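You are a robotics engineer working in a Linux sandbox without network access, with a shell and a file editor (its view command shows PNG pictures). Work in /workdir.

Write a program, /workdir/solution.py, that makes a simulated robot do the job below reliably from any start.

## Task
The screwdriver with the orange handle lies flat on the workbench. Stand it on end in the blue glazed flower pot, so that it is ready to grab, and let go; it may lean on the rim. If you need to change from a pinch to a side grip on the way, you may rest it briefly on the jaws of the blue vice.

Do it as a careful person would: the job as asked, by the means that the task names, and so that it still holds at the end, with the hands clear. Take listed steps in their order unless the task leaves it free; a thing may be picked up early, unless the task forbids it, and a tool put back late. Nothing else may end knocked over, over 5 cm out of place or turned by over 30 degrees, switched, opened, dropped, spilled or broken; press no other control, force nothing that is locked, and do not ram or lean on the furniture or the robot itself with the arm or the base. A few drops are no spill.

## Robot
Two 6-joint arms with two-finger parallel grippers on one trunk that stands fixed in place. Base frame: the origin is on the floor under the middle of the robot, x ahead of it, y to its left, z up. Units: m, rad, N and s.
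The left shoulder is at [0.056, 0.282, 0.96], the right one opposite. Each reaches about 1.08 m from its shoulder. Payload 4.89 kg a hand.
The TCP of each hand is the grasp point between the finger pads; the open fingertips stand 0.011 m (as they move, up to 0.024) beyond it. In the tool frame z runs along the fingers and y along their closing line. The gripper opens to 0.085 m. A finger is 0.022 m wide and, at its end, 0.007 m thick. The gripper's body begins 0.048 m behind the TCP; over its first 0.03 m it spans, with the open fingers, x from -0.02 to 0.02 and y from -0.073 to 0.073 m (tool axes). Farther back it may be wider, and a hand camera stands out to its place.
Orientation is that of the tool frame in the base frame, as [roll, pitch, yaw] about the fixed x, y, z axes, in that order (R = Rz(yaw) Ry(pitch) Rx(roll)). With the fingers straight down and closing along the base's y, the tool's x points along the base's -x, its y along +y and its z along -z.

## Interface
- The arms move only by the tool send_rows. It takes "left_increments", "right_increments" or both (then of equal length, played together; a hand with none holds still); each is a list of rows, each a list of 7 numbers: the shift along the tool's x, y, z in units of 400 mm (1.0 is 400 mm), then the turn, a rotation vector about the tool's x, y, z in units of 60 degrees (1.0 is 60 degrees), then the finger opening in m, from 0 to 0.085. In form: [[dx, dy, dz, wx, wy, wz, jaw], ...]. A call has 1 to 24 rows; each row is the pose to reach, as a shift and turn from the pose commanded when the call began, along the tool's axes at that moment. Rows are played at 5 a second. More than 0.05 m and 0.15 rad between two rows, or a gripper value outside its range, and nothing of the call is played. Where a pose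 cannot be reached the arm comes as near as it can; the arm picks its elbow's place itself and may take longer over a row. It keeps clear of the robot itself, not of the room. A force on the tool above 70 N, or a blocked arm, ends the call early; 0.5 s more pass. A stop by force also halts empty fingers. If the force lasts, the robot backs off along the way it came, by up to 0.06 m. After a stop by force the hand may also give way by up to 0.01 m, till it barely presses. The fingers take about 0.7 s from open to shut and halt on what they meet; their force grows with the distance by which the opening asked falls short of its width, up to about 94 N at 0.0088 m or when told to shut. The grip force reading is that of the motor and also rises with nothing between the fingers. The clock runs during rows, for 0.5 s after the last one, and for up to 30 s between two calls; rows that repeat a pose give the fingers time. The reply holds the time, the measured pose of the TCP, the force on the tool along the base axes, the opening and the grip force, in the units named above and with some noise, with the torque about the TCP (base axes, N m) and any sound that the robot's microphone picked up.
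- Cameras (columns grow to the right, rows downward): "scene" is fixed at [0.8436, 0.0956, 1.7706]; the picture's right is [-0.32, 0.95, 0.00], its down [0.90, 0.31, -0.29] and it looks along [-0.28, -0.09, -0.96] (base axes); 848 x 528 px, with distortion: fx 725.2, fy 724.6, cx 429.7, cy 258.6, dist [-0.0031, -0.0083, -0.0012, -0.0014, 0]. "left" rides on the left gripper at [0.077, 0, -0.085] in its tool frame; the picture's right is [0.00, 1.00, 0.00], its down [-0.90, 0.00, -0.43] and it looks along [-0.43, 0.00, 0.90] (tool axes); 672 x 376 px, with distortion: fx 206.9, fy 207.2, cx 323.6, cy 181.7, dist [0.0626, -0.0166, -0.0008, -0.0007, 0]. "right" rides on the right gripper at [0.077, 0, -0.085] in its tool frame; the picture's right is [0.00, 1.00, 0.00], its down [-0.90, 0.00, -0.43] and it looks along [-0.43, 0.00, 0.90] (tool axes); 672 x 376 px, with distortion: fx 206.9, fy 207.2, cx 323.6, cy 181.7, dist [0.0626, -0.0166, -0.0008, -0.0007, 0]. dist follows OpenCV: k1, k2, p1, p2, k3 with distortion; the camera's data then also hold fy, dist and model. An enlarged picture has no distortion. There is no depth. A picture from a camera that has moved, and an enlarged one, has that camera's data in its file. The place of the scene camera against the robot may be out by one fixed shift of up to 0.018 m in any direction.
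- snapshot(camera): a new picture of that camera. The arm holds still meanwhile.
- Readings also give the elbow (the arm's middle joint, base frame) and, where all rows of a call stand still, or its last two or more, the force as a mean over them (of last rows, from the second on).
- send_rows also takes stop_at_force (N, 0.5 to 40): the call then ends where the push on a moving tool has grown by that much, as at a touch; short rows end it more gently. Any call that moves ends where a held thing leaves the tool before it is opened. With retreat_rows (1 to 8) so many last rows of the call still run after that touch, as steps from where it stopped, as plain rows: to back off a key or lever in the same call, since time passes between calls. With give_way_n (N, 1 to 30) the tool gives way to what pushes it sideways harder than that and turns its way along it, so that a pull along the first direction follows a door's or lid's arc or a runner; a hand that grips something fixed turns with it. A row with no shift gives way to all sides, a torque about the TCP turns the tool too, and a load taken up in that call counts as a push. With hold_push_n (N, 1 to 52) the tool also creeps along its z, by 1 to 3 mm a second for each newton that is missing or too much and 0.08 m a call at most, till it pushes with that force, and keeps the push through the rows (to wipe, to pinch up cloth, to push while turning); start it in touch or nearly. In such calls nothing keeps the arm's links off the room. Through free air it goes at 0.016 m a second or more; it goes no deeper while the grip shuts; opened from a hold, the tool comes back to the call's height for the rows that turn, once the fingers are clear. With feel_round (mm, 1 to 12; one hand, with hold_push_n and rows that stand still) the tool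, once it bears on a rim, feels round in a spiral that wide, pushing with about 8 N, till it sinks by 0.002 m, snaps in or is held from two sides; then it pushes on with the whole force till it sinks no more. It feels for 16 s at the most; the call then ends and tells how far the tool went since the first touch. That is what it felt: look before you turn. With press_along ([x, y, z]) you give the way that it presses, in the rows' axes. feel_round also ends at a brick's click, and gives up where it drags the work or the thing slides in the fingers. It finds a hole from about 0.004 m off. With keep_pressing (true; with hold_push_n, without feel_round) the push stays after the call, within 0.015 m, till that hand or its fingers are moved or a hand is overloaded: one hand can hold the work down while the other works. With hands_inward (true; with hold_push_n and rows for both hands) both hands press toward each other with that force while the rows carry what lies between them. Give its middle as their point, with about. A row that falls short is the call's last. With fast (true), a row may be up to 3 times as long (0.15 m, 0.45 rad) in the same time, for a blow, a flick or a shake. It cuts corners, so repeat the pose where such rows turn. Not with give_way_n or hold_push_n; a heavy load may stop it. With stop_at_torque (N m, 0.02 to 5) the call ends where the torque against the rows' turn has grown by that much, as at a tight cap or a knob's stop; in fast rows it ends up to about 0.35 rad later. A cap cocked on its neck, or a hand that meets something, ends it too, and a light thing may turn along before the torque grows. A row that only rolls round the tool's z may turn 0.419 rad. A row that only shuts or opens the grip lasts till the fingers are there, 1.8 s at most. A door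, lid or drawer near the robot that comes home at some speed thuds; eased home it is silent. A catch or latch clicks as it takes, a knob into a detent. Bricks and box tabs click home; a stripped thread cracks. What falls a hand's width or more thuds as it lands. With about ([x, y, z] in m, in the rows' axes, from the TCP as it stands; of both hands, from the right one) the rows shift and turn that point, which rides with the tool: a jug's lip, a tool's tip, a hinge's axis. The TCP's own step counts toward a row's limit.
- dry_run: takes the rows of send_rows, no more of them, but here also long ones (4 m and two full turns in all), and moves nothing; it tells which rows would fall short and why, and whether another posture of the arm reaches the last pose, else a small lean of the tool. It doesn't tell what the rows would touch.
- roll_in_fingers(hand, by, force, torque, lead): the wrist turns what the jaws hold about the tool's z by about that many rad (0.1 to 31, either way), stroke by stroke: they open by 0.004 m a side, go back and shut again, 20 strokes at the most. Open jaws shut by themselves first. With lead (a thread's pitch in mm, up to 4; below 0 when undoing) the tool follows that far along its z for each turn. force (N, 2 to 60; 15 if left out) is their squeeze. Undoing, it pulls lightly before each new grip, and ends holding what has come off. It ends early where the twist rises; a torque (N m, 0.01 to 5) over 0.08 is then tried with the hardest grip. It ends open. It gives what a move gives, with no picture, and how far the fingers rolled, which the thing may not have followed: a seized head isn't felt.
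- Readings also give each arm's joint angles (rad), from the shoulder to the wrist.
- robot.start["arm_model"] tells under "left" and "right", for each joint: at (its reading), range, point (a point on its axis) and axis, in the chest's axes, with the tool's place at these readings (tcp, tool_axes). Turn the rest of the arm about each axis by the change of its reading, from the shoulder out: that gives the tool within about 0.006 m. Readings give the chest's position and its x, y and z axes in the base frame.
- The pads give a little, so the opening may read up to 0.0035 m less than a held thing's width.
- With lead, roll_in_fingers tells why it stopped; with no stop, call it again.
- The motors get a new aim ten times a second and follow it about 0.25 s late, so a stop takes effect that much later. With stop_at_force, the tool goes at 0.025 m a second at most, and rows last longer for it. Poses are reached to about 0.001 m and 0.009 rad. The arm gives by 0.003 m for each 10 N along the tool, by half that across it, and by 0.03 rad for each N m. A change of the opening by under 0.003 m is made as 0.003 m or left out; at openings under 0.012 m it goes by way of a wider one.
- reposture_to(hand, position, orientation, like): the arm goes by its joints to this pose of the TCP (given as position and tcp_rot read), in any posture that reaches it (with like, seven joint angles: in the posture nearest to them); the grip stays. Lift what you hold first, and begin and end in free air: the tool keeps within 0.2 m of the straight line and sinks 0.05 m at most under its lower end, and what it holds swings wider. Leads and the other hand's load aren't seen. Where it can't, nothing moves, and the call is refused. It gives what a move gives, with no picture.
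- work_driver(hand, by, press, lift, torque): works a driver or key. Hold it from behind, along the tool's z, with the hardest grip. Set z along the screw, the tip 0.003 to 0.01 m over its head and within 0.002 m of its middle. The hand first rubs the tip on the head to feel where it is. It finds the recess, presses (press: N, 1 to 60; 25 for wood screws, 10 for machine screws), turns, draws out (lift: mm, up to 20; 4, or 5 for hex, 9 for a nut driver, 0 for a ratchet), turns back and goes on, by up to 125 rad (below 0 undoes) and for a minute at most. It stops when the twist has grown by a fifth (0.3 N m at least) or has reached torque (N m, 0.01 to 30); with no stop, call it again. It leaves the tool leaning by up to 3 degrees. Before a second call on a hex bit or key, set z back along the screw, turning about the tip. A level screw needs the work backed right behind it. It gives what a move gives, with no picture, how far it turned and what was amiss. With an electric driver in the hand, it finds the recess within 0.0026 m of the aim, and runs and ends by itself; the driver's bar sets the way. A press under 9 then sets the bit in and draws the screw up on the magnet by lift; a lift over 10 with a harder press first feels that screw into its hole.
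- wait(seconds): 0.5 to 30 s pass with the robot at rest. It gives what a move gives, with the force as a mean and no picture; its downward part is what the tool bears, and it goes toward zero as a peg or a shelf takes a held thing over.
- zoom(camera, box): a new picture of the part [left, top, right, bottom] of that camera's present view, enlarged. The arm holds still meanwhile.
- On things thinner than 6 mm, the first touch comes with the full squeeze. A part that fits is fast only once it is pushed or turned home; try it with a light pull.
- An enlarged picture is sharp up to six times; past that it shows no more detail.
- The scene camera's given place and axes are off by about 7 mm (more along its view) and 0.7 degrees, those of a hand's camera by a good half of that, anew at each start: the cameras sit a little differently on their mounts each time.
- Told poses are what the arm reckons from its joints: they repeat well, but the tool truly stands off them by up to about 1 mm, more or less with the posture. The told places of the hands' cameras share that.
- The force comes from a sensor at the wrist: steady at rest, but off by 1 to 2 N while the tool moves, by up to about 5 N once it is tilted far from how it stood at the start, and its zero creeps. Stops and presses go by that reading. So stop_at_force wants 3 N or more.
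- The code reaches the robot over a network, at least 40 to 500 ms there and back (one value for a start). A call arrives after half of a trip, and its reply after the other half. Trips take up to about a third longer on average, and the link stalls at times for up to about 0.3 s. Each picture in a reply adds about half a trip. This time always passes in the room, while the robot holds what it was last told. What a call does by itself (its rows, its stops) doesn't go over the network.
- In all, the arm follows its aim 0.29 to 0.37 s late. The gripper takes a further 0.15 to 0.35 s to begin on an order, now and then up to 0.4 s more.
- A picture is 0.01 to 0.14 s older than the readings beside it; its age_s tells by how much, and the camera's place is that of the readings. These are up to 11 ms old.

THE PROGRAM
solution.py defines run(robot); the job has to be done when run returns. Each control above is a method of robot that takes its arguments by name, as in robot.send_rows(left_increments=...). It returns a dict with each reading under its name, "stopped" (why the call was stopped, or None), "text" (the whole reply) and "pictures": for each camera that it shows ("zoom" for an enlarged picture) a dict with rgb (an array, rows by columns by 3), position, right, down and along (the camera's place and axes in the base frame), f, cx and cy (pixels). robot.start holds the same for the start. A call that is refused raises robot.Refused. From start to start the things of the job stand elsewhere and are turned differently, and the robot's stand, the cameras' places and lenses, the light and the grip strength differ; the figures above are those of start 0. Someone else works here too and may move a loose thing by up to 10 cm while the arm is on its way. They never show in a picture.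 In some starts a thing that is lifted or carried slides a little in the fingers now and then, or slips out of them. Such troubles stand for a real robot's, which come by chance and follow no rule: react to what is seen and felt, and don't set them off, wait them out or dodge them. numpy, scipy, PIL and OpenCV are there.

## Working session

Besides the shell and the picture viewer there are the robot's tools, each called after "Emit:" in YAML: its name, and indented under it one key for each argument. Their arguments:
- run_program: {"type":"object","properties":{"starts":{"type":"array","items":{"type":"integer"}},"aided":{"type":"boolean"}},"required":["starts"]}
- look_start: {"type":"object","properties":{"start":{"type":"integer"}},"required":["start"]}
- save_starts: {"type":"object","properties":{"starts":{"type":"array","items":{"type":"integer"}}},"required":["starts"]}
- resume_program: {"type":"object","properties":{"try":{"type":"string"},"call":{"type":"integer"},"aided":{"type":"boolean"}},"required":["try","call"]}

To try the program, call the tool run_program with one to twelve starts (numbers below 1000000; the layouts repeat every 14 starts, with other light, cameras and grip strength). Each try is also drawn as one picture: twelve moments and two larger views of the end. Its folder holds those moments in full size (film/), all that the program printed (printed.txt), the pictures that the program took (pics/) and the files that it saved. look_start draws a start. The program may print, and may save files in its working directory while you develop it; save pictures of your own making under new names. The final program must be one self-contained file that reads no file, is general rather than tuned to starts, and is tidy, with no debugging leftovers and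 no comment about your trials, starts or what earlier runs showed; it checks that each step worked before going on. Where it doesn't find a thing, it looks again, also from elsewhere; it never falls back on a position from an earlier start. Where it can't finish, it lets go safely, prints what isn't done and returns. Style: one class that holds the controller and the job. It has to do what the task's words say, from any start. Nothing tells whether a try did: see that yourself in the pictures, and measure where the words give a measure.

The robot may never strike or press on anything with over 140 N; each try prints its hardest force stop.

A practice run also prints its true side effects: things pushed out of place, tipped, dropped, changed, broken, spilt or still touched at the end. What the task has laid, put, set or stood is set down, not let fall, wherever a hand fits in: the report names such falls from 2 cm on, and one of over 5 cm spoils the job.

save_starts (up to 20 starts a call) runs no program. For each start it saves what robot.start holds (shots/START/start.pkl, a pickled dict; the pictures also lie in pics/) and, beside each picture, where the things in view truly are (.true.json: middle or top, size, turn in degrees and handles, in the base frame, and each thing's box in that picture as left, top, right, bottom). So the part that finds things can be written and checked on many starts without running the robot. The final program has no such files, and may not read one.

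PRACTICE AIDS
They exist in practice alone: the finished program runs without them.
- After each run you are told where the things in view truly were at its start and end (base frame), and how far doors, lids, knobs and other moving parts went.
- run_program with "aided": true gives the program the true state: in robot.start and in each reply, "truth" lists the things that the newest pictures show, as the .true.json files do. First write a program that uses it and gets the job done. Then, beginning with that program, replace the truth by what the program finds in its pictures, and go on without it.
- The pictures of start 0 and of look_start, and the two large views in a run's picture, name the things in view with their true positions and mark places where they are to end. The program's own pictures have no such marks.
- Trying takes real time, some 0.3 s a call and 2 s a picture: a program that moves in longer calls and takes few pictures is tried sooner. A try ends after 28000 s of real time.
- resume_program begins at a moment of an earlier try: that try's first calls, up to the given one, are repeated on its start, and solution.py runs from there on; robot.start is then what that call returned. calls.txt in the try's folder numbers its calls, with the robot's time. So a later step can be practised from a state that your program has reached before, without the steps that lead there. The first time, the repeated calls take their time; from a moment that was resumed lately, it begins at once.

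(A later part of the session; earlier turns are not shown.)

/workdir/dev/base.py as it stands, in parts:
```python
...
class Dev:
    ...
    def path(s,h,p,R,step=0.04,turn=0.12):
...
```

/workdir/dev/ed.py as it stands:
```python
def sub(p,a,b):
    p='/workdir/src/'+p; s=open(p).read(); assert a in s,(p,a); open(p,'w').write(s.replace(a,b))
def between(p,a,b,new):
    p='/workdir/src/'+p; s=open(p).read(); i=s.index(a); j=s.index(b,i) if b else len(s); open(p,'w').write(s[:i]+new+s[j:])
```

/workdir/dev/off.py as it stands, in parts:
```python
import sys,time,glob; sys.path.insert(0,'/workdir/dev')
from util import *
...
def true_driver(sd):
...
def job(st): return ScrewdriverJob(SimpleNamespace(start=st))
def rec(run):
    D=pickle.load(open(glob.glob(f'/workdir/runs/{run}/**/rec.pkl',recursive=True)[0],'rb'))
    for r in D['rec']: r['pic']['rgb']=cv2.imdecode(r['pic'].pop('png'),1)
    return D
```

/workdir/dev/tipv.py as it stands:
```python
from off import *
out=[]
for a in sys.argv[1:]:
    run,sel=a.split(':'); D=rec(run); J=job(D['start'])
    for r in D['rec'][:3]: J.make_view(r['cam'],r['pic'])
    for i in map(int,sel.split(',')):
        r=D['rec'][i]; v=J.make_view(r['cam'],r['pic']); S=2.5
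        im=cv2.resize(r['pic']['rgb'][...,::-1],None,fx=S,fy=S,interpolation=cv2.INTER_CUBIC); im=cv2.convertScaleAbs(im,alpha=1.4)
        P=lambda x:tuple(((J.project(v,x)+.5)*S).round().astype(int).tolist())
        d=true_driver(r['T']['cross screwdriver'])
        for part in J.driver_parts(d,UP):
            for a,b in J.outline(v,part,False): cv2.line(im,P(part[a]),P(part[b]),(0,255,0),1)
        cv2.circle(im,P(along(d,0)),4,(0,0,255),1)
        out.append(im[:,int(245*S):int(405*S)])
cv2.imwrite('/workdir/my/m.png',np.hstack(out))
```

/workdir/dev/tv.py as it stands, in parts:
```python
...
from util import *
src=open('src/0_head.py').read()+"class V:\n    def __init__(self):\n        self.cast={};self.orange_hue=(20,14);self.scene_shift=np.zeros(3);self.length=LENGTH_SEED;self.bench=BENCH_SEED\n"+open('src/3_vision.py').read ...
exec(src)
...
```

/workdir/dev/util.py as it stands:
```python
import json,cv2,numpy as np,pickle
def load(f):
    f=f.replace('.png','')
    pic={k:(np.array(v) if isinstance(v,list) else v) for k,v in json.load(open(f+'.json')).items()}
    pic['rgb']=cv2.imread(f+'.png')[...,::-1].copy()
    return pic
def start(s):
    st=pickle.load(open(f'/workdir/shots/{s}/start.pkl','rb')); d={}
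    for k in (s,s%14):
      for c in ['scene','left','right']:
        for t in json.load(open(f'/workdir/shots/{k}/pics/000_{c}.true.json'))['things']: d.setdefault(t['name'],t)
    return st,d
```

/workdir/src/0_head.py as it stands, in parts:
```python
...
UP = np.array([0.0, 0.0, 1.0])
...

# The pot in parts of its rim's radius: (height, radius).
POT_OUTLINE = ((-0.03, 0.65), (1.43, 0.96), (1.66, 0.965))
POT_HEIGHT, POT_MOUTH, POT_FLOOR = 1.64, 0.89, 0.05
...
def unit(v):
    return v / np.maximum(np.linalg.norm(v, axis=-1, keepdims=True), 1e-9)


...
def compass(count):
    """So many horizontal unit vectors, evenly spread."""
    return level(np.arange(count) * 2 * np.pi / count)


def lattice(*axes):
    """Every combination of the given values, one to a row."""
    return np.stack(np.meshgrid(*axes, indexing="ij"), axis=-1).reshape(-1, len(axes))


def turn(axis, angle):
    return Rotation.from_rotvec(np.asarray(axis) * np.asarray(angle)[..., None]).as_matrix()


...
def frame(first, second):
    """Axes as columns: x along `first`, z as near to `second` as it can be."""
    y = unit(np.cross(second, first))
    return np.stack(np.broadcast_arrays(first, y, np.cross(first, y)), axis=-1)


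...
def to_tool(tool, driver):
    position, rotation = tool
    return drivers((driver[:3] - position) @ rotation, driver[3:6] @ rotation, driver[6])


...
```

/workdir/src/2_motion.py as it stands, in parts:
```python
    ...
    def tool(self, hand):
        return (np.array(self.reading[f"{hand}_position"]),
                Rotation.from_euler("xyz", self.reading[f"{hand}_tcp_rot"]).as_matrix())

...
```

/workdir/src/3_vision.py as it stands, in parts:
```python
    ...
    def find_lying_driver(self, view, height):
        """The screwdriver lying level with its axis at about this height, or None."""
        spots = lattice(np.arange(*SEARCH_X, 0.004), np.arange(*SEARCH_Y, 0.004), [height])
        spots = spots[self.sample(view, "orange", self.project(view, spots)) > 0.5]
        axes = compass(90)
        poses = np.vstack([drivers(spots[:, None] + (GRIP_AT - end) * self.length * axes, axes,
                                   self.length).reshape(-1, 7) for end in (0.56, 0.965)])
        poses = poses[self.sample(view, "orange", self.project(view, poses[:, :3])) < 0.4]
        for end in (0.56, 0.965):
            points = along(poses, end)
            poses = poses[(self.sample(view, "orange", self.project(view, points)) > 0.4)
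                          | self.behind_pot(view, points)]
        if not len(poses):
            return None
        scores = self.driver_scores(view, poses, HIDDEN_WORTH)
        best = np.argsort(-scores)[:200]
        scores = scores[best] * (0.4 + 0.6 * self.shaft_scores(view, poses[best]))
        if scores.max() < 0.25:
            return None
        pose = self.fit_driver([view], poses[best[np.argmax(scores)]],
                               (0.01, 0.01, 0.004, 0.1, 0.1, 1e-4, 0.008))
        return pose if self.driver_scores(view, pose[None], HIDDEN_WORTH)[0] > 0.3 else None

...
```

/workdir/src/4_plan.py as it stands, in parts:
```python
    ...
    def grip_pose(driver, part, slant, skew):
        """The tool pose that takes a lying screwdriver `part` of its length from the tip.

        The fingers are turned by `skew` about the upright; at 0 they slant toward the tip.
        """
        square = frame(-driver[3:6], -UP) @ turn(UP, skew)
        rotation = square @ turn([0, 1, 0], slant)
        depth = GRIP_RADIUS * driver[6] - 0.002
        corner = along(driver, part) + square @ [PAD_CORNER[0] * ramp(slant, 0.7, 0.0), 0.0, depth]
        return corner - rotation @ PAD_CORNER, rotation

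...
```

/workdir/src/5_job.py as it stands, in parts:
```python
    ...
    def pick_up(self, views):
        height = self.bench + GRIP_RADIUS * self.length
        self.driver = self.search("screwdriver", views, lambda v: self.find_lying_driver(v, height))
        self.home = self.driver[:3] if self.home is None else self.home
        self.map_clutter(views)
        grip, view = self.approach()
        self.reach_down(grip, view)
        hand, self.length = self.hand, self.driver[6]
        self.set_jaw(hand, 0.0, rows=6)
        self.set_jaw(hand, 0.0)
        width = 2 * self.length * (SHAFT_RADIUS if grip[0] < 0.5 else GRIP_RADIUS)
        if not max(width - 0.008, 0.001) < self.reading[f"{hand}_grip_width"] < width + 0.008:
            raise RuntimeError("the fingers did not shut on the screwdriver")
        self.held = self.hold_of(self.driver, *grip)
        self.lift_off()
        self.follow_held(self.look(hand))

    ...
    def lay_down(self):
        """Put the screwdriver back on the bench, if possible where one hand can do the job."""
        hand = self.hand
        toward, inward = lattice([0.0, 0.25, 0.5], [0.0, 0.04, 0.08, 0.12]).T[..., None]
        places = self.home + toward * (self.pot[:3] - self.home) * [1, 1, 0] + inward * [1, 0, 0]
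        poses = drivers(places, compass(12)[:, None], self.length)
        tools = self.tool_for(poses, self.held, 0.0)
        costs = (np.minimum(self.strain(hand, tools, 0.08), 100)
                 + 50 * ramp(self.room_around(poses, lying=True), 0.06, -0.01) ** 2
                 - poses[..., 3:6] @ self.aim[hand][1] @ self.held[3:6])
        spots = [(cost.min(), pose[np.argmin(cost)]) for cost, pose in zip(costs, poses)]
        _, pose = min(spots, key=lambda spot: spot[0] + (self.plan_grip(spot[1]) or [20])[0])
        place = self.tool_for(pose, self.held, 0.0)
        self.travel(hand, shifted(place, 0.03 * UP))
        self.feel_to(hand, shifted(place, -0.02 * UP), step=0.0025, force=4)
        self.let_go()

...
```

```bash
cd /workdir/dev && cat > /tmp/e.py <<'EOF'
import sys; sys.path.insert(0,'/workdir/dev')
from ed import *
between('0_head.py','NECK = ','\n# The pot in parts','''NECK = ((0.6, 0.06), (0.559, 0.064), (0.534, 0.065), (0.51, 0.056), (0.505, 0.038))
BUTT = ((0.92, 0.08), (0.95, 0.081), (0.978, 0.075), (0.997, 0.051), (1.005, 0.019))
GRIP_AT, GRIP_RADIUS, SHAFT_RADIUS = 0.78, 0.08, 0.016
# Lying on its tapered handle, it has its tip this high and rises by this slope to the butt.
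TIP_HEIGHT, SLOPE = 0.022, 0.059
''')
sub('0_head.py','def lattice(','''def lying_axes(count):
    """So many axes of a lying screwdriver, evenly spread."""
    return unit(compass(count) + SLOPE * UP)


def lattice(''')
sub('3_vision.py','axes = compass(90)','axes = lying_axes(90)')
sub('3_vision.py','The screwdriver lying level with its axis at about this height','The lying screwdriver, with its grip point at about this height')
sub('4_plan.py','''frame(-driver[3:6], -UP) @ turn(UP, skew)''','''frame(unit(driver[3:6] * [-1, -1, 0]), -UP) @ turn(UP, skew)''')
sub('4_plan.py','depth = GRIP_RADIUS * driver[6] - 0.002','depth = (TIP_HEIGHT + SLOPE * part) * driver[6] - 0.002')
sub('5_job.py','height = self.bench + GRIP_RADIUS * self.length','height = self.bench + (TIP_HEIGHT + SLOPE * GRIP_AT) * self.length')
sub('5_job.py','compass(12)[:, None], self.length)','lying_axes(12)[:, None], self.length)')
EOF
python3 /tmp/e.py; python3 th.py $(cd ../runs; ls -d 011_* 012_*) 2>&1 | cut -c1-170; python3 mv.py 012_start13:5,3,4 012_start23:5,8,4; cat tc.py
```

```text
011_start0 grip [ 1.9  0.6 -4.5] tip [ 0.5  3.6 -5.6] dL -2.4 sc 0.87 | pitch err -1.4(0.9) -1.2(0.9) -1.7(0.8) -1.8(0.8) -2.2(0.8) -2.6(0.8)
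011_start1 grip [ 2.2 -1.6  3.1] tip [-0.6  0.2  0.7] dL -4.7 sc 0.83 | pitch err -0.7(0.8) -2.9(0.8) -2.0(0.7) -2.9(0.8) -1.3(0.8) -1.3(0.8)
011_start11 grip [ 1.7 -1.8 -2.4] tip [-1.1 -0.8 -3.9] dL -4.0 sc 0.69 | pitch err 0.1(0.7) 4.5(1.0) 1.5(0.9) 1.4(0.9) 1.0(0.8) -0.0(0.8)
011_start12 grip [ 0.6 -3.9 -3.8] tip [-0.8 -5.4 -4.1] dL -1.8 sc 0.92 | pitch err 0.7(0.9) 1.5(0.8) 1.4(0.7) 1.9(0.8) 1.7(0.9) 3.0(0.7) 1.6(0.7) 1.4(0.7) -0.3(0.8) -0.6(
011_start2 grip [ 7.2  0.4 -8.5] tip [  1.1   1.1 -13.9] dL -10.3 sc 0.83 | pitch err -1.3(0.8) -1.2(0.8) -0.5(0.8) 0.1(0.9) 0.6(0.8) 0.3(0.6)
011_start3 grip [-3.6  0.3  5.2] tip [-5.8  0.9  4.8] dL -2.9 sc 0.94 | pitch err
011_start3 grip [-2.5 -0.4  5.9] tip [-8.1 -1.2  4.4] dL -6.6 sc 0.83 | pitch err -1.5(0.8) -1.7(0.7) -1.8(0.8) -1.2(0.8) -1.8(0.8) -1.6(0.8)
011_start4 grip [ 5.6 -1.8  1.3] tip [ 4.9 -1.5 -2.3] dL -3.9 sc 1.00 | pitch err -1.8(1.0) -3.8(0.9) -2.3(0.9) -2.5(0.9) 2.0(1.0) 3.0(1.0)
011_start5 grip [ 1.6 -2.9 -3.6] tip [-1.1 -5.1 -5.3] dL -4.1 sc 0.96 | pitch err -0.0(0.9) 0.6(0.9) -0.3(0.8) 0.8(0.9) 0.2(0.8) -0.6(0.9)
011_start6 grip [ 2.6 -0.9 -5. ] tip [ 2.9 -5.1 -8.4] dL -2.0 sc 0.82 | pitch err -2.1(0.8)
011_start6 grip [ 1.6 -2.9  0.8] tip [ 1.  -6.1 -1.9] dL -1.1 sc 0.84 | pitch err 0.5(0.8) 1.2(0.8) 2.5(0.8) 0.9(0.7) 1.0(0.8)
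011_start7 grip [ 4.4 -4.9 -3.8] tip [ 2.2 -3.2 -5.4] dL -3.5 sc 0.83 | pitch err -1.6(0.8) 0.2(0.8) -1.5(0.8) 1.8(0.8) -0.9(0.8) 1.0(0.8)
011_start8 grip [ 4.1  0.4 -8.8] tip [ 3.4  1.9 -9.3] dL -1.1 sc 0.83 | pitch err -0.3(1.0)
011_start9 grip [ 4.9 -3.3 -2.6] tip [ 3.5 -3.5 -3.8] dL -2.4 sc 0.83 | pitch err -1.1(0.9) -2.2(0.8) 4.9(0.7) -1.3(0.7) -1.0(0.7) -0.6(0.8)
012_start10 grip [-2.1  1.  -2.4] tip [-3.8  0.9 -3.7] dL -2.7 sc 0.83 | pitch err -1.3(0.8) -1.6(0.9) -1.4(0.7) -1.7(0.9) -1.9(0.9) -2.4(0.9)

012_start14 grip [ 7.4  1.8 -7. ] tip [ 4.6  3.5 -9.4] dL -4.8 sc 0.83 | pitch err -2.4(0.8) -1.3(0.9) -0.9(0.7) -1.3(0.8) -1.6(0.8) -1.8(0.9)
012_start15 grip [-0.5 -2.5  1.8] tip [-2.1 -0.8  0.5] dL -2.7 sc 0.83 | pitch err -0.6(0.8) -1.6(0.8) -2.0(0.7) -1.5(0.8) -1.5(0.8) -2.3(0.9)
012_start16 grip [ 3.  -3.9 -0.8] tip [ 1.8 -4.2 -1.7] dL -1.9 sc 0.83 | pitch err -0.8(0.8)
012_start16 grip [ 3.3 -3.8 -0.4] tip [ 3.6 -7.4 -4.1] dL -3.2 sc 0.82 | pitch err -1.6(0.8) -0.5(0.8) -1.3(0.9) 0.0(0.8) 0.1(0.7) 5.9(0.7)
012_start17 grip [-0.7  1.6 -6.3] tip [-0.7  2.4 -6.1] dL 0.0 sc 0.95 | pitch err
012_start17 grip [ 0.1  1.5 -6.7] tip [-0.  -1.9 -6.7] dL -0.2 sc 0.89 | pitch err -0.0(1.0) 0.3(1.0) 1.1(1.0) -0.2(1.0) 0.1(1.0) 0.1(0.9)
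012_start18 grip [ 5.8  1.7 -6.9] tip [ 3.3  3.6 -8.9] dL -4.1 sc 0.83 | pitch err -2.3(0.8) -1.7(0.6) -0.9(0.6) -1.8(0.6) -1.7(0.7) -1.6(0.7)
012_start19 grip [ 5.1 -2.5 -7.3] tip [ 1.5 -2.3 -9.4] dL -5.4 sc 0.83 | pitch err 0.8(0.8) -0.3(0.9) -0.0(0.7) -0.8(0.8) 0.1(0.8) -0.3(0.9)
012_start20 grip [-2.8  3.1  2.9] tip [-6.1  4.4  2.9] dL -4.1 sc 0.95 | pitch err -2.3(0.9) 164.4(0.0) 179.8(0.0) 179.5(0.0)
012_start21 grip [-5.1  2.3 -3.7] tip [-7.4  4.1 -5.5] dL -3.9 sc 0.83 | pitch err
012_start21 grip [-5.   2.4 -3.1] tip [-7.1  3.5 -4.8] dL -3.4 sc 0.83 | pitch err -0.9(0.8)
012_start21 grip [-3.5 -0.1 -2.9] tip [-3.3 17.3 -6. ] dL -2.5 sc 1.00 | pitch err -4.6(0.9) -8.0(0.9) -9.4(0.8) -9.4(0.9) -9.0(0.9) -9.6(0.9)
012_start22 grip [ 3.7 -2.8 -1.8] tip [ 3.5 -2.6 -1.8] dL -0.3 sc 0.83 | pitch err -0.4(0.8) 0.2(0.8) -1.0(0.8) -1.7(0.8) -0.4(0.8) -0.3(0.8)

from off import *
rows=[]
for run in sys.argv[1:]:
    D=rec(run); J=job(D['start']); views=[J.make_view(r['cam'],r['pic']) for r in D['rec'][:3]]
    J.pot=J.locate_pot(views[0],views[1:]); J.bench=J.pot[2]; J.driver=J.find_lying_driver(views[0],J.bench+.015); J.map_clutter(views)
    g=lattice(np.arange(1.25,0.58,-0.002),np.arange(0.7,-0.75,-0.002),[J.bench]); uv=J.project(views[0],g).astype('f4').reshape(335,-1,2)
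    o=cv2.remap(np.clip(views[0].rgb,0,255).astype('u1'),uv[...,0],uv[...,1],1)[...,::-1].copy()
    P=J.clutter.data; 
    for p in P[np.argsort(P[:,2])]:
        c=cv2.applyColorMap(np.uint8([[min(255,(p[2]-J.bench)/.13*255)]]),cv2.COLORMAP_JET)[0,0].tolist()
        cv2.circle(o,(int((0.7-p[1])/.002),int((1.25-p[0])/.002)),2,c,-1)
    rows.append(np.hstack([o]+[cv2.resize(np.clip(v.rgb,0,255).astype('u1')[::-1,::-1,::-1],(480,335)) for v in views[1:]]))
cv2.imwrite('/workdir/my/g.png',np.vstack(rows))
```

View /workdir/my/m.png

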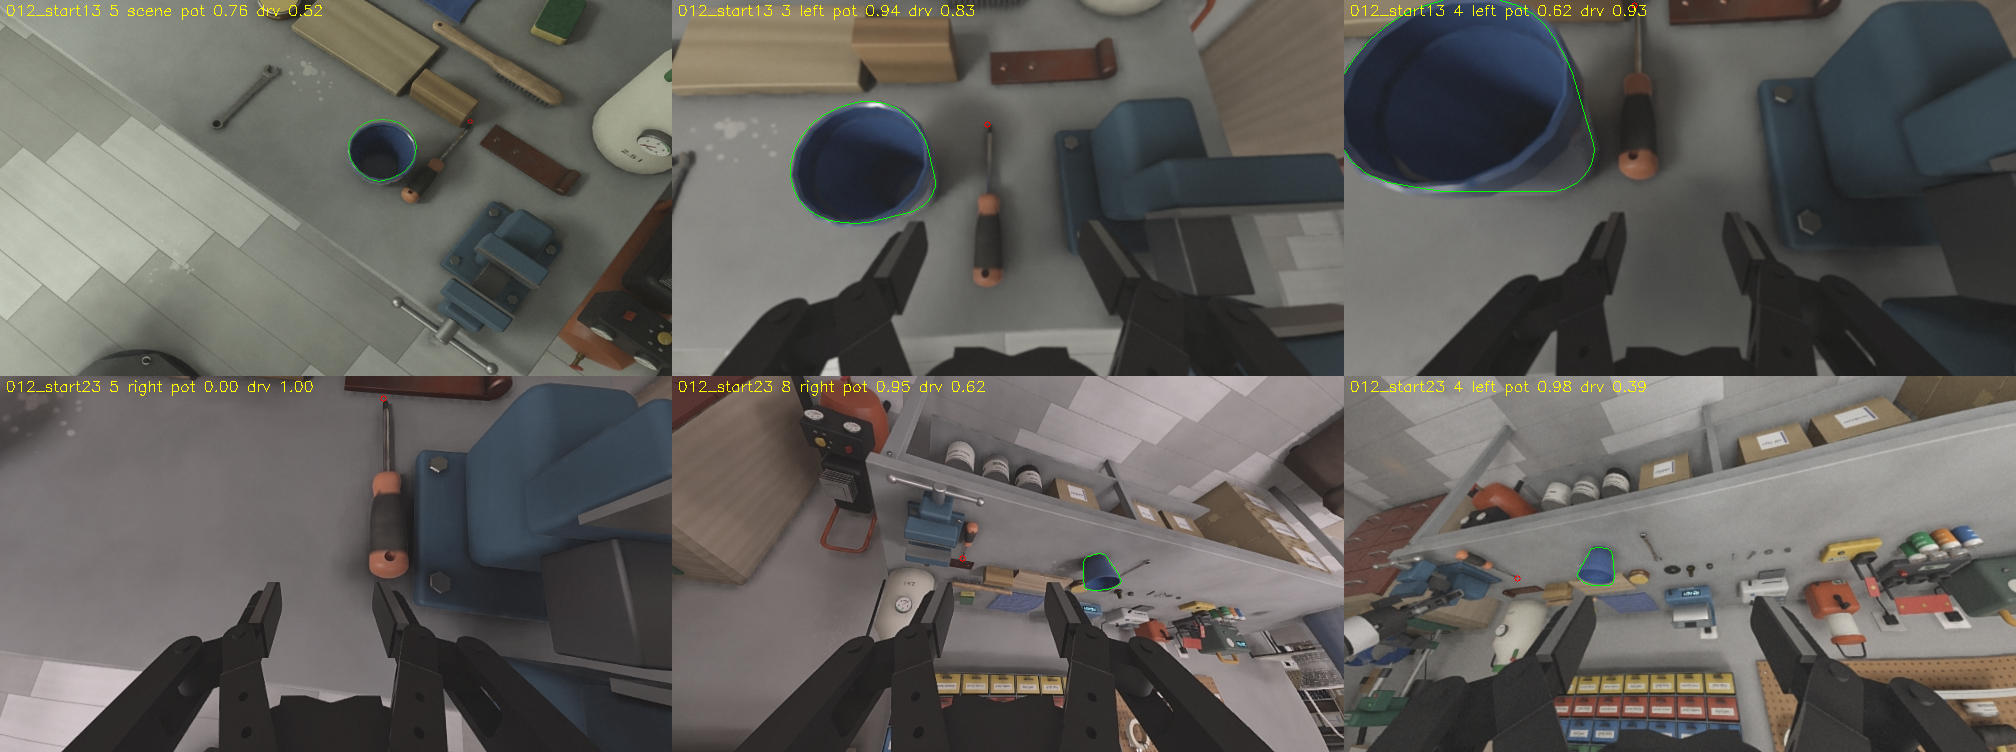

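```bash
cd /workdir/dev && cat > slide.py <<'EOF'
from off import *
for pat in sys.argv[1:]:
  for d in sorted(glob.glob(f'/workdir/runs/{pat}*')):
    f=glob.glob(d+'/**/rec.pkl',recursive=True)
    if not f: continue
    D=pickle.load(open(f[0],'rb')); J=job(D['start']); line=''
    for i,r in enumerate(D['rec']):
        if r['cam']!=r['hand']: continue
        nxt=[q for q in D['rec'][i+1:] if q['cam']==q['hand']][:1]
        if not (r['held'] or nxt and nxt[0]['held']): continue
        J.reading=r['r']; h=to_tool(J.tool(r['hand']),true_driver(r['T']['cross screwdriver']))
        line+=(' ' if r['held'] else ' || ')+'(%.0f,%.0f %.0f)'%(h[0]*1e3,h[2]*1e3,np.degrees(np.arctan2(-h[5],-h[3])))
    print(d.split('/')[-1],line)
EOF
python3 slide.py 009 010 011 012; grep -n "pic" ../runs/012_start21/log.txt | tr '\n' ' '
```

```text
009_start0 
009_start1 
009_start11 
009_start12 
010_start0  || (-9,30 43) (1,16 44) (2,16 44) (0,15 43) (1,15 44) (1,16 44) (0,15 43) (0,16 44)
010_start1  || (-9,21 43) (-4,14 43) (-5,15 43) (-4,15 44) (-3,15 44)
010_start11  || (-5,24 33) (2,17 33) (2,16 33) (2,17 33) (2,16 34) (0,17 33) (1,17 34) (1,17 33)
010_start12  || (-8,28 43) (3,18 43) (3,19 43) (2,19 44) (4,17 38) (2,18 44) (2,18 44)
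010_start2  || (-12,32 43) (-1,20 43) (-1,20 43) (1,20 43) (0,20 43)
010_start3  || (3,23 13) (4,14 13) (4,14 13) (5,15 13) (4,14 14) (5,14 14) (5,14 14)
011_start0  || (-11,26 43) (-2,14 43) (-3,14 43) (-3,13 44) (-2,13 45) (-2,13 44) (-2,13 45)
011_start1  || (-13,20 43) (-6,14 43) (-5,12 45) (-5,12 44) (-5,12 45) (-5,13 43) (-5,13 43)
011_start11  || (-11,27 34) (-2,14 33) (-1,13 29) (-3,14 33) (-3,14 33) (-2,15 33) (-3,15 33)
011_start12  || (-2,25 13) (0,14 14) (0,14 14) (0,15 14) (-1,13 20) (-3,13 22) (-2,13 23) (-4,14 26) (-5,11 31) (-6,12 34) (-5,13 34) (-5,13 34) (-5,12 33)
011_start2  || (-17,30 43) (-11,24 43) (-10,24 43) (-9,24 43) (-9,23 43) (-9,24 43) (-9,24 43)
011_start3  || (-10,19 42) (-4,12 43) (-3,12 43) (-3,13 42) (-3,13 42) (-3,13 43) (-3,13 43)
011_start4  || (-14,18 44) (-6,9 44) (-8,7 48) (-8,8 47) (-8,7 48) (-8,8 47) (-7,7 48)
011_start5  || (-9,26 33) (-2,16 34) (-2,16 34) (-2,16 35) (-2,16 34) (-2,15 34) (-2,16 35)
011_start6  || (-12,26 45) (-2,15 44) || (-1,20 4) (-1,11 4) (-1,12 4) (-1,11 4) (-1,11 5) (-1,11 8) (-3,12 8) (-2,12 7) (-2,11 8) (-2,12 7) (-2,11 9) (-2,11 8) (-2,12 7) (-2,12 8) (-3,12 11) (-2,12 10) (-3,12 10) (-3,11 11) (-3,12 10) (-4,12 14) (-3,12 14) (-4,12 14) (-3,12 14)
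011_start7  || (-15,27 43) (-4,14 43) (-3,14 42) (-3,13 45) (-3,13 41) (-4,14 44) (-3,12 41)
011_start8  || (-12,29 43) (-1,16 44)
011_start9  || (-13,22 43) (-3,14 43) (-4,14 44) (-2,12 38) (-4,14 44) (-4,14 44) (-3,14 44)
012_start10  || (-7,24 43) (-1,16 43) (-1,17 44) (-1,17 44) (-1,16 44) (-1,16 44) (-1,16 44)
012_start13 
012_start14  || (-15,26 43) (-3,13 44) (-4,13 44) (-4,13 43) (-3,13 44) (-4,14 44) (-4,13 44)
012_start15  || (-11,22 43) (-4,14 43) (-4,14 44) (-4,14 44) (-5,14 43) (-4,15 44) (-4,14 44)
012_start16  || (-13,22 43) (-4,13 43) || (-12,22 44) (-4,13 44) (-4,13 43) (-4,13 44) (-4,13 43) (-5,14 44) (-3,11 38)
012_start17  || (-2,30 13) (-2,30 15) (-2,31 16) (-2,31 16) (-2,31 16) (-3,31 16) (-3,31 16)
012_start18  || (-15,29 43) (-3,14 45) (-3,14 44) (-3,14 44) (-2,14 45) (-3,14 44) (-3,13 44)
012_start19  || (-9,26 33) (-3,15 33) (-3,15 34) (-3,14 34) (-3,14 34) (-3,15 33) (-3,14 34)
012_start20  || (-1,22 13) (3,11 14) || (2,154 -153) (62,49 -153) || (31,147 -168) (68,29 -168) (68,30 -168) || (-12,20 43) (-4,11 44) (-4,10 44) (-4,10 44) (-5,11 43) (-4,11 44) (-5,10 44)
012_start21  || (-6,27 43) (1,17 43) || (-7,28 54) (3,18 54) (2,18 54) (2,18 54) (3,18 54) (2,19 54) (3,18 54)
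012_start22  || (-13,24 43) (-5,12 43) (-5,12 44) (-4,12 44) (-5,12 44) (-4,12 44) (-5,12 44)
012_start23 
4:  #3 pic 0 scene 5:  #4 pic 1 left 6:  #5 pic 2 right 13:  #7 pic 3 left 17:  #9 pic 4 left 19:  #11 pic 5 left 32:  #20 pic 6 scene 33:  #21 pic 7 left 34:  #22 pic 8 right 41:  #24 pic 9 left 45:  #26 pic 10 left 47:  #28 pic 11 left 53:  #34 pic 12 left 64:  #39 pic 13 scene 65:  #40 pic 14 left 66:  #41 pic 15 right 73:  #43 pic 16 right 77:  #45 pic 17 right 79:  #47 pic 18 right 85:  #53 pic 19 right 89:  #55 pic 20 right 94:  #57 pic 21 right 97:  #59 pic 22 right 100:  #61 pic 23 right 103:  #63 pic 24 right 109:  #66 pic 25 right 112:  #68 pic 26 scene 113:  #69 pic 27 left 114:  #70 pic 28 right 
```

```bash
cd /workdir/dev && cut -c1-200 ../runs/012_start17/log.txt | sed -n 7,62p; python3 tipv.py 012_start21:16,17,18,19,22
```

```text
locate_pot err [-4.5  1.1  3.1 -1.2] shift [0.4 5.4 0. ]
stands_in_pot (np.False_, (array([0., 0., 0.], dtype=float32), array([0, 0, 0])))
PICK_UP
find_lying_driver grip err [-6.   1.5  3.3] tip err [-6.7  2.9  3.3] dL -1.7
plan_grip (1.86, 'left', 0.78, array([10.,  0.]))
  #6 t11.0 l n18 [0.7419, -0.0339, 1.0363] w0.0853 f0 F[-0.4, 0.1, 0.2]  
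  #7 pic 3 left
find_lying_driver grip err [-1.6  2.9  3.1] tip err [-3.5 -0.9  3.1] dL 5.0
follow_pot err [-0.1  2.1  2.8 -1.2]
  #8 t13.3 l n5 [0.7456, -0.0327, 0.9607] w0.0584 f0 F[-0.3, 0.4, 0.7]  
  #9 pic 4 left
  #10 t15.9 l n7 [0.7461, -0.0336, 0.9292] w0.0584 f0 F[-0.5, 0.4, -0.2]  
  #11 pic 5 left
  #12 t19.7 l n14 [0.7462, -0.0337, 0.9077] w0.0584 f0 F[-0.6, 0.0, 1.2] stopped in row 14 (left hand): TOUCH 
  #13 t21.0 l n2 [0.7463, -0.0324, 0.9128] w0.0584 f0 F[-0.2, -0.4, -0.3]  
  #14 t23.7 l n6 [0.7464, -0.0324, 0.9131] w0.0315 f80 F[-0.1, -0.3, 0.7]  
  #15 t24.8 l n1 [0.7464, -0.0324, 0.9131] w0.0315 f80 F[0.2, -0.4, 0.6]  
  #16 t27.1 l n5 [0.7862, -0.032, 0.9406] w0.0000 f58 F[-0.4, -0.4, 0.7] stopped in row 5 (left hand): the held thing left the tool 
PRINT Starting over: the screwdriver slipped out of the fingers.
GET_CLEAR
  #17 t29.0 l n1 [0.7862, -0.0318, 0.9405] w0.0575 f0 F[-0.4, 0.1, -0.2]  
  #18 t31.5 l n8 [0.7863, -0.032, 1.0498] w0.0575 f0 F[0.2, 0.0, -0.5]  
SURVEY
  #19 t36.0 l n18 [0.5186, 0.4197, 1.248] w0.0575 f0 F[0.6, -1.0, 0.2]  
MOVED cross screwdriver [0.745, -0.09, 0.901] [0.78, -0.089, 0.901] -93.0 -94.0
  #20 pic 6 scene
  #21 pic 7 left
  #22 pic 8 right
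locate_pot err [-4.8  1.3  4.  -1.5] shift [0.1 6.  0. ]
stands_in_pot (np.False_, (array([0., 0., 0.], dtype=float32), array([0, 0, 0])))
PICK_UP
find_lying_driver grip err [-6.5  1.3  4.1] tip err [-2.9  3.1  4.1] dL -2.5
plan_grip (1.95, 'left', 0.78, array([10.,  0.]))
  #23 t41.9 l n18 [0.7773, -0.033, 1.0363] w0.0575 f0 F[-0.4, 0.4, -0.2]  
  #24 pic 9 left
find_lying_driver grip err [-1.5  2.1  4.2] tip err [ 1.6 -1.5  4.2] dL 4.3
follow_pot err [ 0.1  1.3  2.1 -2.3]
  #25 t44.1 l n5 [0.7826, -0.0321, 0.9616] w0.0575 f0 F[-0.7, -0.2, 0.6]  
  #26 pic 10 left
  #27 t46.7 l n7 [0.7827, -0.0326, 0.929] w0.0575 f0 F[-0.4, 0.2, 0.4]  
  #28 pic 11 left
  #29 t50.7 l n14 [0.7826, -0.0329, 0.9077] w0.0575 f0 F[0.1, -0.1, 1.1] stopped in row 14 (left hand): TOUCH 
  #30 t51.9 l n2 [0.7826, -0.033, 0.9125] w0.0575 f0 F[-0.5, 0.6, 0.2]  
  #31 t55.0 l n6 [0.7826, -0.0329, 0.9126] w0.0313 f72 F[-0.4, 0.2, -0.1]  
  #32 t56.1 l n1 [0.7826, -0.0329, 0.9126] w0.0313 f73 F[-0.4, 0.3, -0.1]  
  #33 t58.0 l n5 [0.8222, -0.0322, 0.9376] w0.0292 f80 F[-0.4, -0.1, -1.1]  
  #34 pic 12 left
follow_held None est [-0.6  0.  11.4] 10.0 true [-2.2  1.7 30.7] 9.8 grip err [ 1.8  1.6 19.2] tip err [18.  -3.2 18.7] dL 4.0 pot err [ 0.1  1.3  2.1 -2.3]
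SET_IN_POT
  #35 t61.9 l n13 [0.8326, 0.1101, 1.1521] w0.0283 f80 F[0.6, -0.2, -1.5]  
  #36 pic 13 left
follow_held None est [-0.7  1.  16.6] -1.5 true [-2.3  1.  30.1] 11.9 grip err [-4.5  0.  12.9] tip err [-18.4  -3.2  45.2] dL 4.0 pot err [ 0.1  1.3  2.1 -2.3]
follow_pot err [-0.7  0.2  5.8  0.2]
line_up [0. 0.]
  #37 t64.7 l n8 [0.8267, 0.1072, 1.1551] w0.0283 f80 F[1.3, -0.9, -1.1]  
  #38 pic 14 left
```

View /workdir/my/m.png

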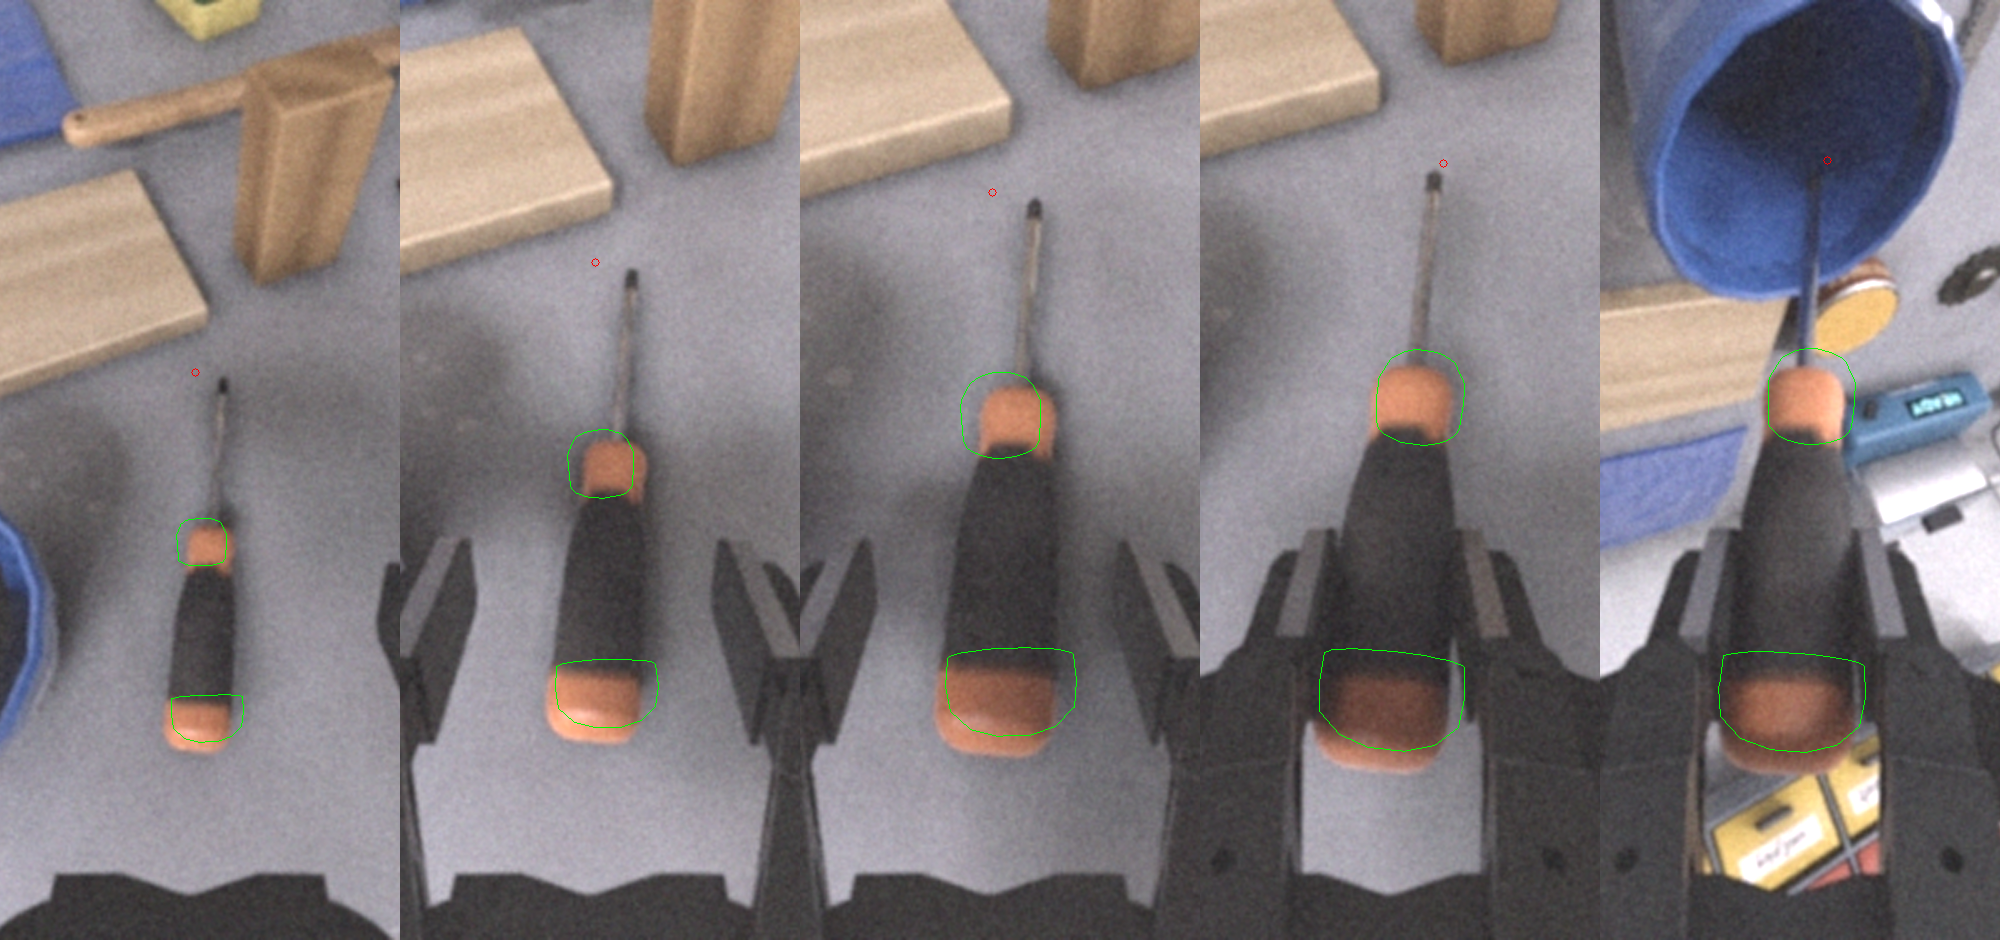

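```bash
cd /workdir/dev && grep -E "follow_held|LET" ../runs/012_start17/log.txt | cut -c1-160;  grep -E "follow_held|LET| [lr] n" ../runs/011_start12/log.txt | cut -c1-140 | sed -n 9,34p; python3 tipv.py 012_start17:11,12,13 011_start12:6,12
```

```text
follow_held None est [-0.6  0.  11.4] 10.0 true [-2.2  1.7 30.7] 9.8 grip err [ 1.8  1.6 19.2] tip err [18.  -3.2 18.7] dL 4.0 pot err [ 0.1  1.3  2.1 -2.3]
follow_held None est [-0.7  1.  16.6] -1.5 true [-2.3  1.  30.1] 11.9 grip err [-4.5  0.  12.9] tip err [-18.4  -3.2  45.2] dL 4.0 pot err [ 0.1  1.3  2.1 -2.3]
follow_held None est [-2.8  2.3 24.2] 13.9 true [-1.6  0.8 30.3] 11.2 grip err [-5.2  1.6  3.5] tip err [ 1.   2.6 -0.9] dL 4.0 pot err [-0.7  0.2  5.8  0.2]
follow_held None est [-2.8  2.  23.7] 12.9 true [-1.8  0.7 30.2] 11.7 grip err [-4.4  1.4  4.8] tip err [-3.   4.   0.6] dL 4.0 pot err [-0.7  0.2  5.8  0.2]
follow_held None est [-3.2  1.9 24.3] 14.0 true [-2.9  1.2 30.2] 11.7 grip err [-4.4  0.7  3.8] tip err [-0.5  3.6 -1.6] dL 4.0 pot err [-0.2  1.  -3.4  2. ]
LET_GO  est [-3.2  1.9 24.3] 14.0 true [-2.3  1.1 30.3] 11.8 grip err [-4.1  1.   4.4] tip err [-0.4  3.4 -1. ] dL 4.0 pot err [-0.8  1.  -0.4  1.5]
  #19 t27.0 r n4 [0.8651, -0.1699, 0.9439] w0.0585 f0 F[-0.9, 0.0, 0.2]  
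  #21 t29.5 r n7 [0.8653, -0.1696, 0.9099] w0.0585 f0 F[-0.8, 0.3, 1.1]  
  #23 t32.9 r n13 [0.8653, -0.1696, 0.8919] w0.0585 f0 F[-0.7, 0.5, 1.7] stopped in row 13 (right hand): TOUCH 
  #24 t34.1 r n2 [0.8662, -0.1693, 0.8969] w0.0585 f0 F[-0.6, -0.1, -0.2]  
  #25 t37.1 r n6 [0.8665, -0.1693, 0.8988] w0.0334 f43 F[2.7, 0.3, 3.8]  
  #26 t38.1 r n1 [0.8664, -0.1693, 0.8988] w0.0334 f44 F[2.0, -0.1, 3.7]  
  #27 t39.7 r n4 [0.8659, -0.1689, 0.9469] w0.0331 f42 F[-0.8, 0.3, -1.0]  
follow_held None est [ 0.2 -3.3  9.1] 9.7 true [ 0.3  0.8 13.1] 9.9 grip err [-3.8 -1.8  4. ] tip err [-4.3  0.2  4.5] dL 2.6 pot err [-0.  
  #29 t45.4 r n23 [0.7931, 0.2131, 1.1275] w0.0331 f42 F[-1.8, 0.0, -1.1]  
follow_held None est [ 0.5 -2.9  9.2] 10.1 true [ 0.4  0.2 13.3] 10.1 grip err [ 1.3 -2.   4.5] tip err [ 2.6 -3.8  3.8] dL 2.6 pot err [-0.
  #32 t47.8 r n5 [0.7938, 0.2133, 1.1275] w0.0331 f42 F[-3.9, -0.1, -0.9]  
follow_held None est [-0.  -3.  10.2] 10.9 true [ 0.4  0.  13.5] 10.1 grip err [ 1.8 -2.4  3.4] tip err [ 3.5 -1.4  0.9] dL 2.6 pot err [-0.
  #34 t53.1 r n21 [0.519, -0.4189, 1.249] w0.0323 f40 F[-0.6, 0.4, -1.3]  
  #38 t59.3 r n23 [0.833, 0.2277, 1.1271] w0.0323 f39 F[-2.0, -0.1, -1.6]  
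follow_held None est [-2.1 -3.   8.8] 19.2 true [-2.1 -0.1 12.2] 18.1 grip err [ 0.1 -2.9  3.3] tip err [ 2.7 -2.2  0.4] dL 2.6 pot err [ 0.
  #41 t61.2 r n2 [0.8335, 0.2275, 1.1264] w0.0323 f39 F[-1.7, 0.5, -1.3]  
follow_held None est [-2.3 -2.7  8.7] 19.5 true [-2.1 -0.3 12.9] 18.0 grip err [-0.6 -2.7  3.9] tip err [ 5.1 -3.3  1.6] dL 2.6 pot err [ 0.
  #43 t66.9 r n23 [0.519, -0.4186, 1.25] w0.0323 f40 F[-0.4, 0.6, -1.2]  
  #47 t72.9 r n22 [0.7943, 0.213, 1.126] w0.0323 f39 F[-2.2, -0.2, -1.0]  
follow_held None est [-5.6 -3.1  7.9] 30.0 true [-5.2 -0.7 11.7] 29.6 grip err [ 0.8 -1.4  4.2] tip err [ 2.  -1.7  2.2] dL 2.6 pot err [-0.
  #50 t74.8 r n2 [0.7943, 0.211, 1.1249] w0.0323 f39 F[-2.5, 0.5, -1.1]  
follow_held None est [-5.9 -3.1  7.6] 29.8 true [-5.3 -0.1 11.5] 29.8 grip err [ 1.3 -1.6  4.5] tip err [ 3.2 -2.8  3.5] dL 2.6 pot err [-0.
  #52 t78.1 r n11 [0.7991, 0.2125, 1.0704] w0.0323 f40 F[-2.1, 0.3, -0.9]  
follow_held None est [-5.3 -3.1  7.7] 29.8 true [-4.6 -0.1 11.7] 29.9 grip err [ 1.2 -1.6  4.7] tip err [ 2.9 -3.   3.6] dL 2.6 pot err [ 3.
  #54 t81.1 r n9 [0.8044, 0.2015, 1.0306] w0.0323 f39 F[-2.1, 0.5, -0.5]  
follow_held None est [-5.3 -3.1  8.2] 29.5 true [-4.4 -0.7 12.1] 29.9 grip err [ 0.6 -1.4  4.5] tip err [ 2.4 -3.5  3.8] dL 2.6 pot err [ 2.
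```

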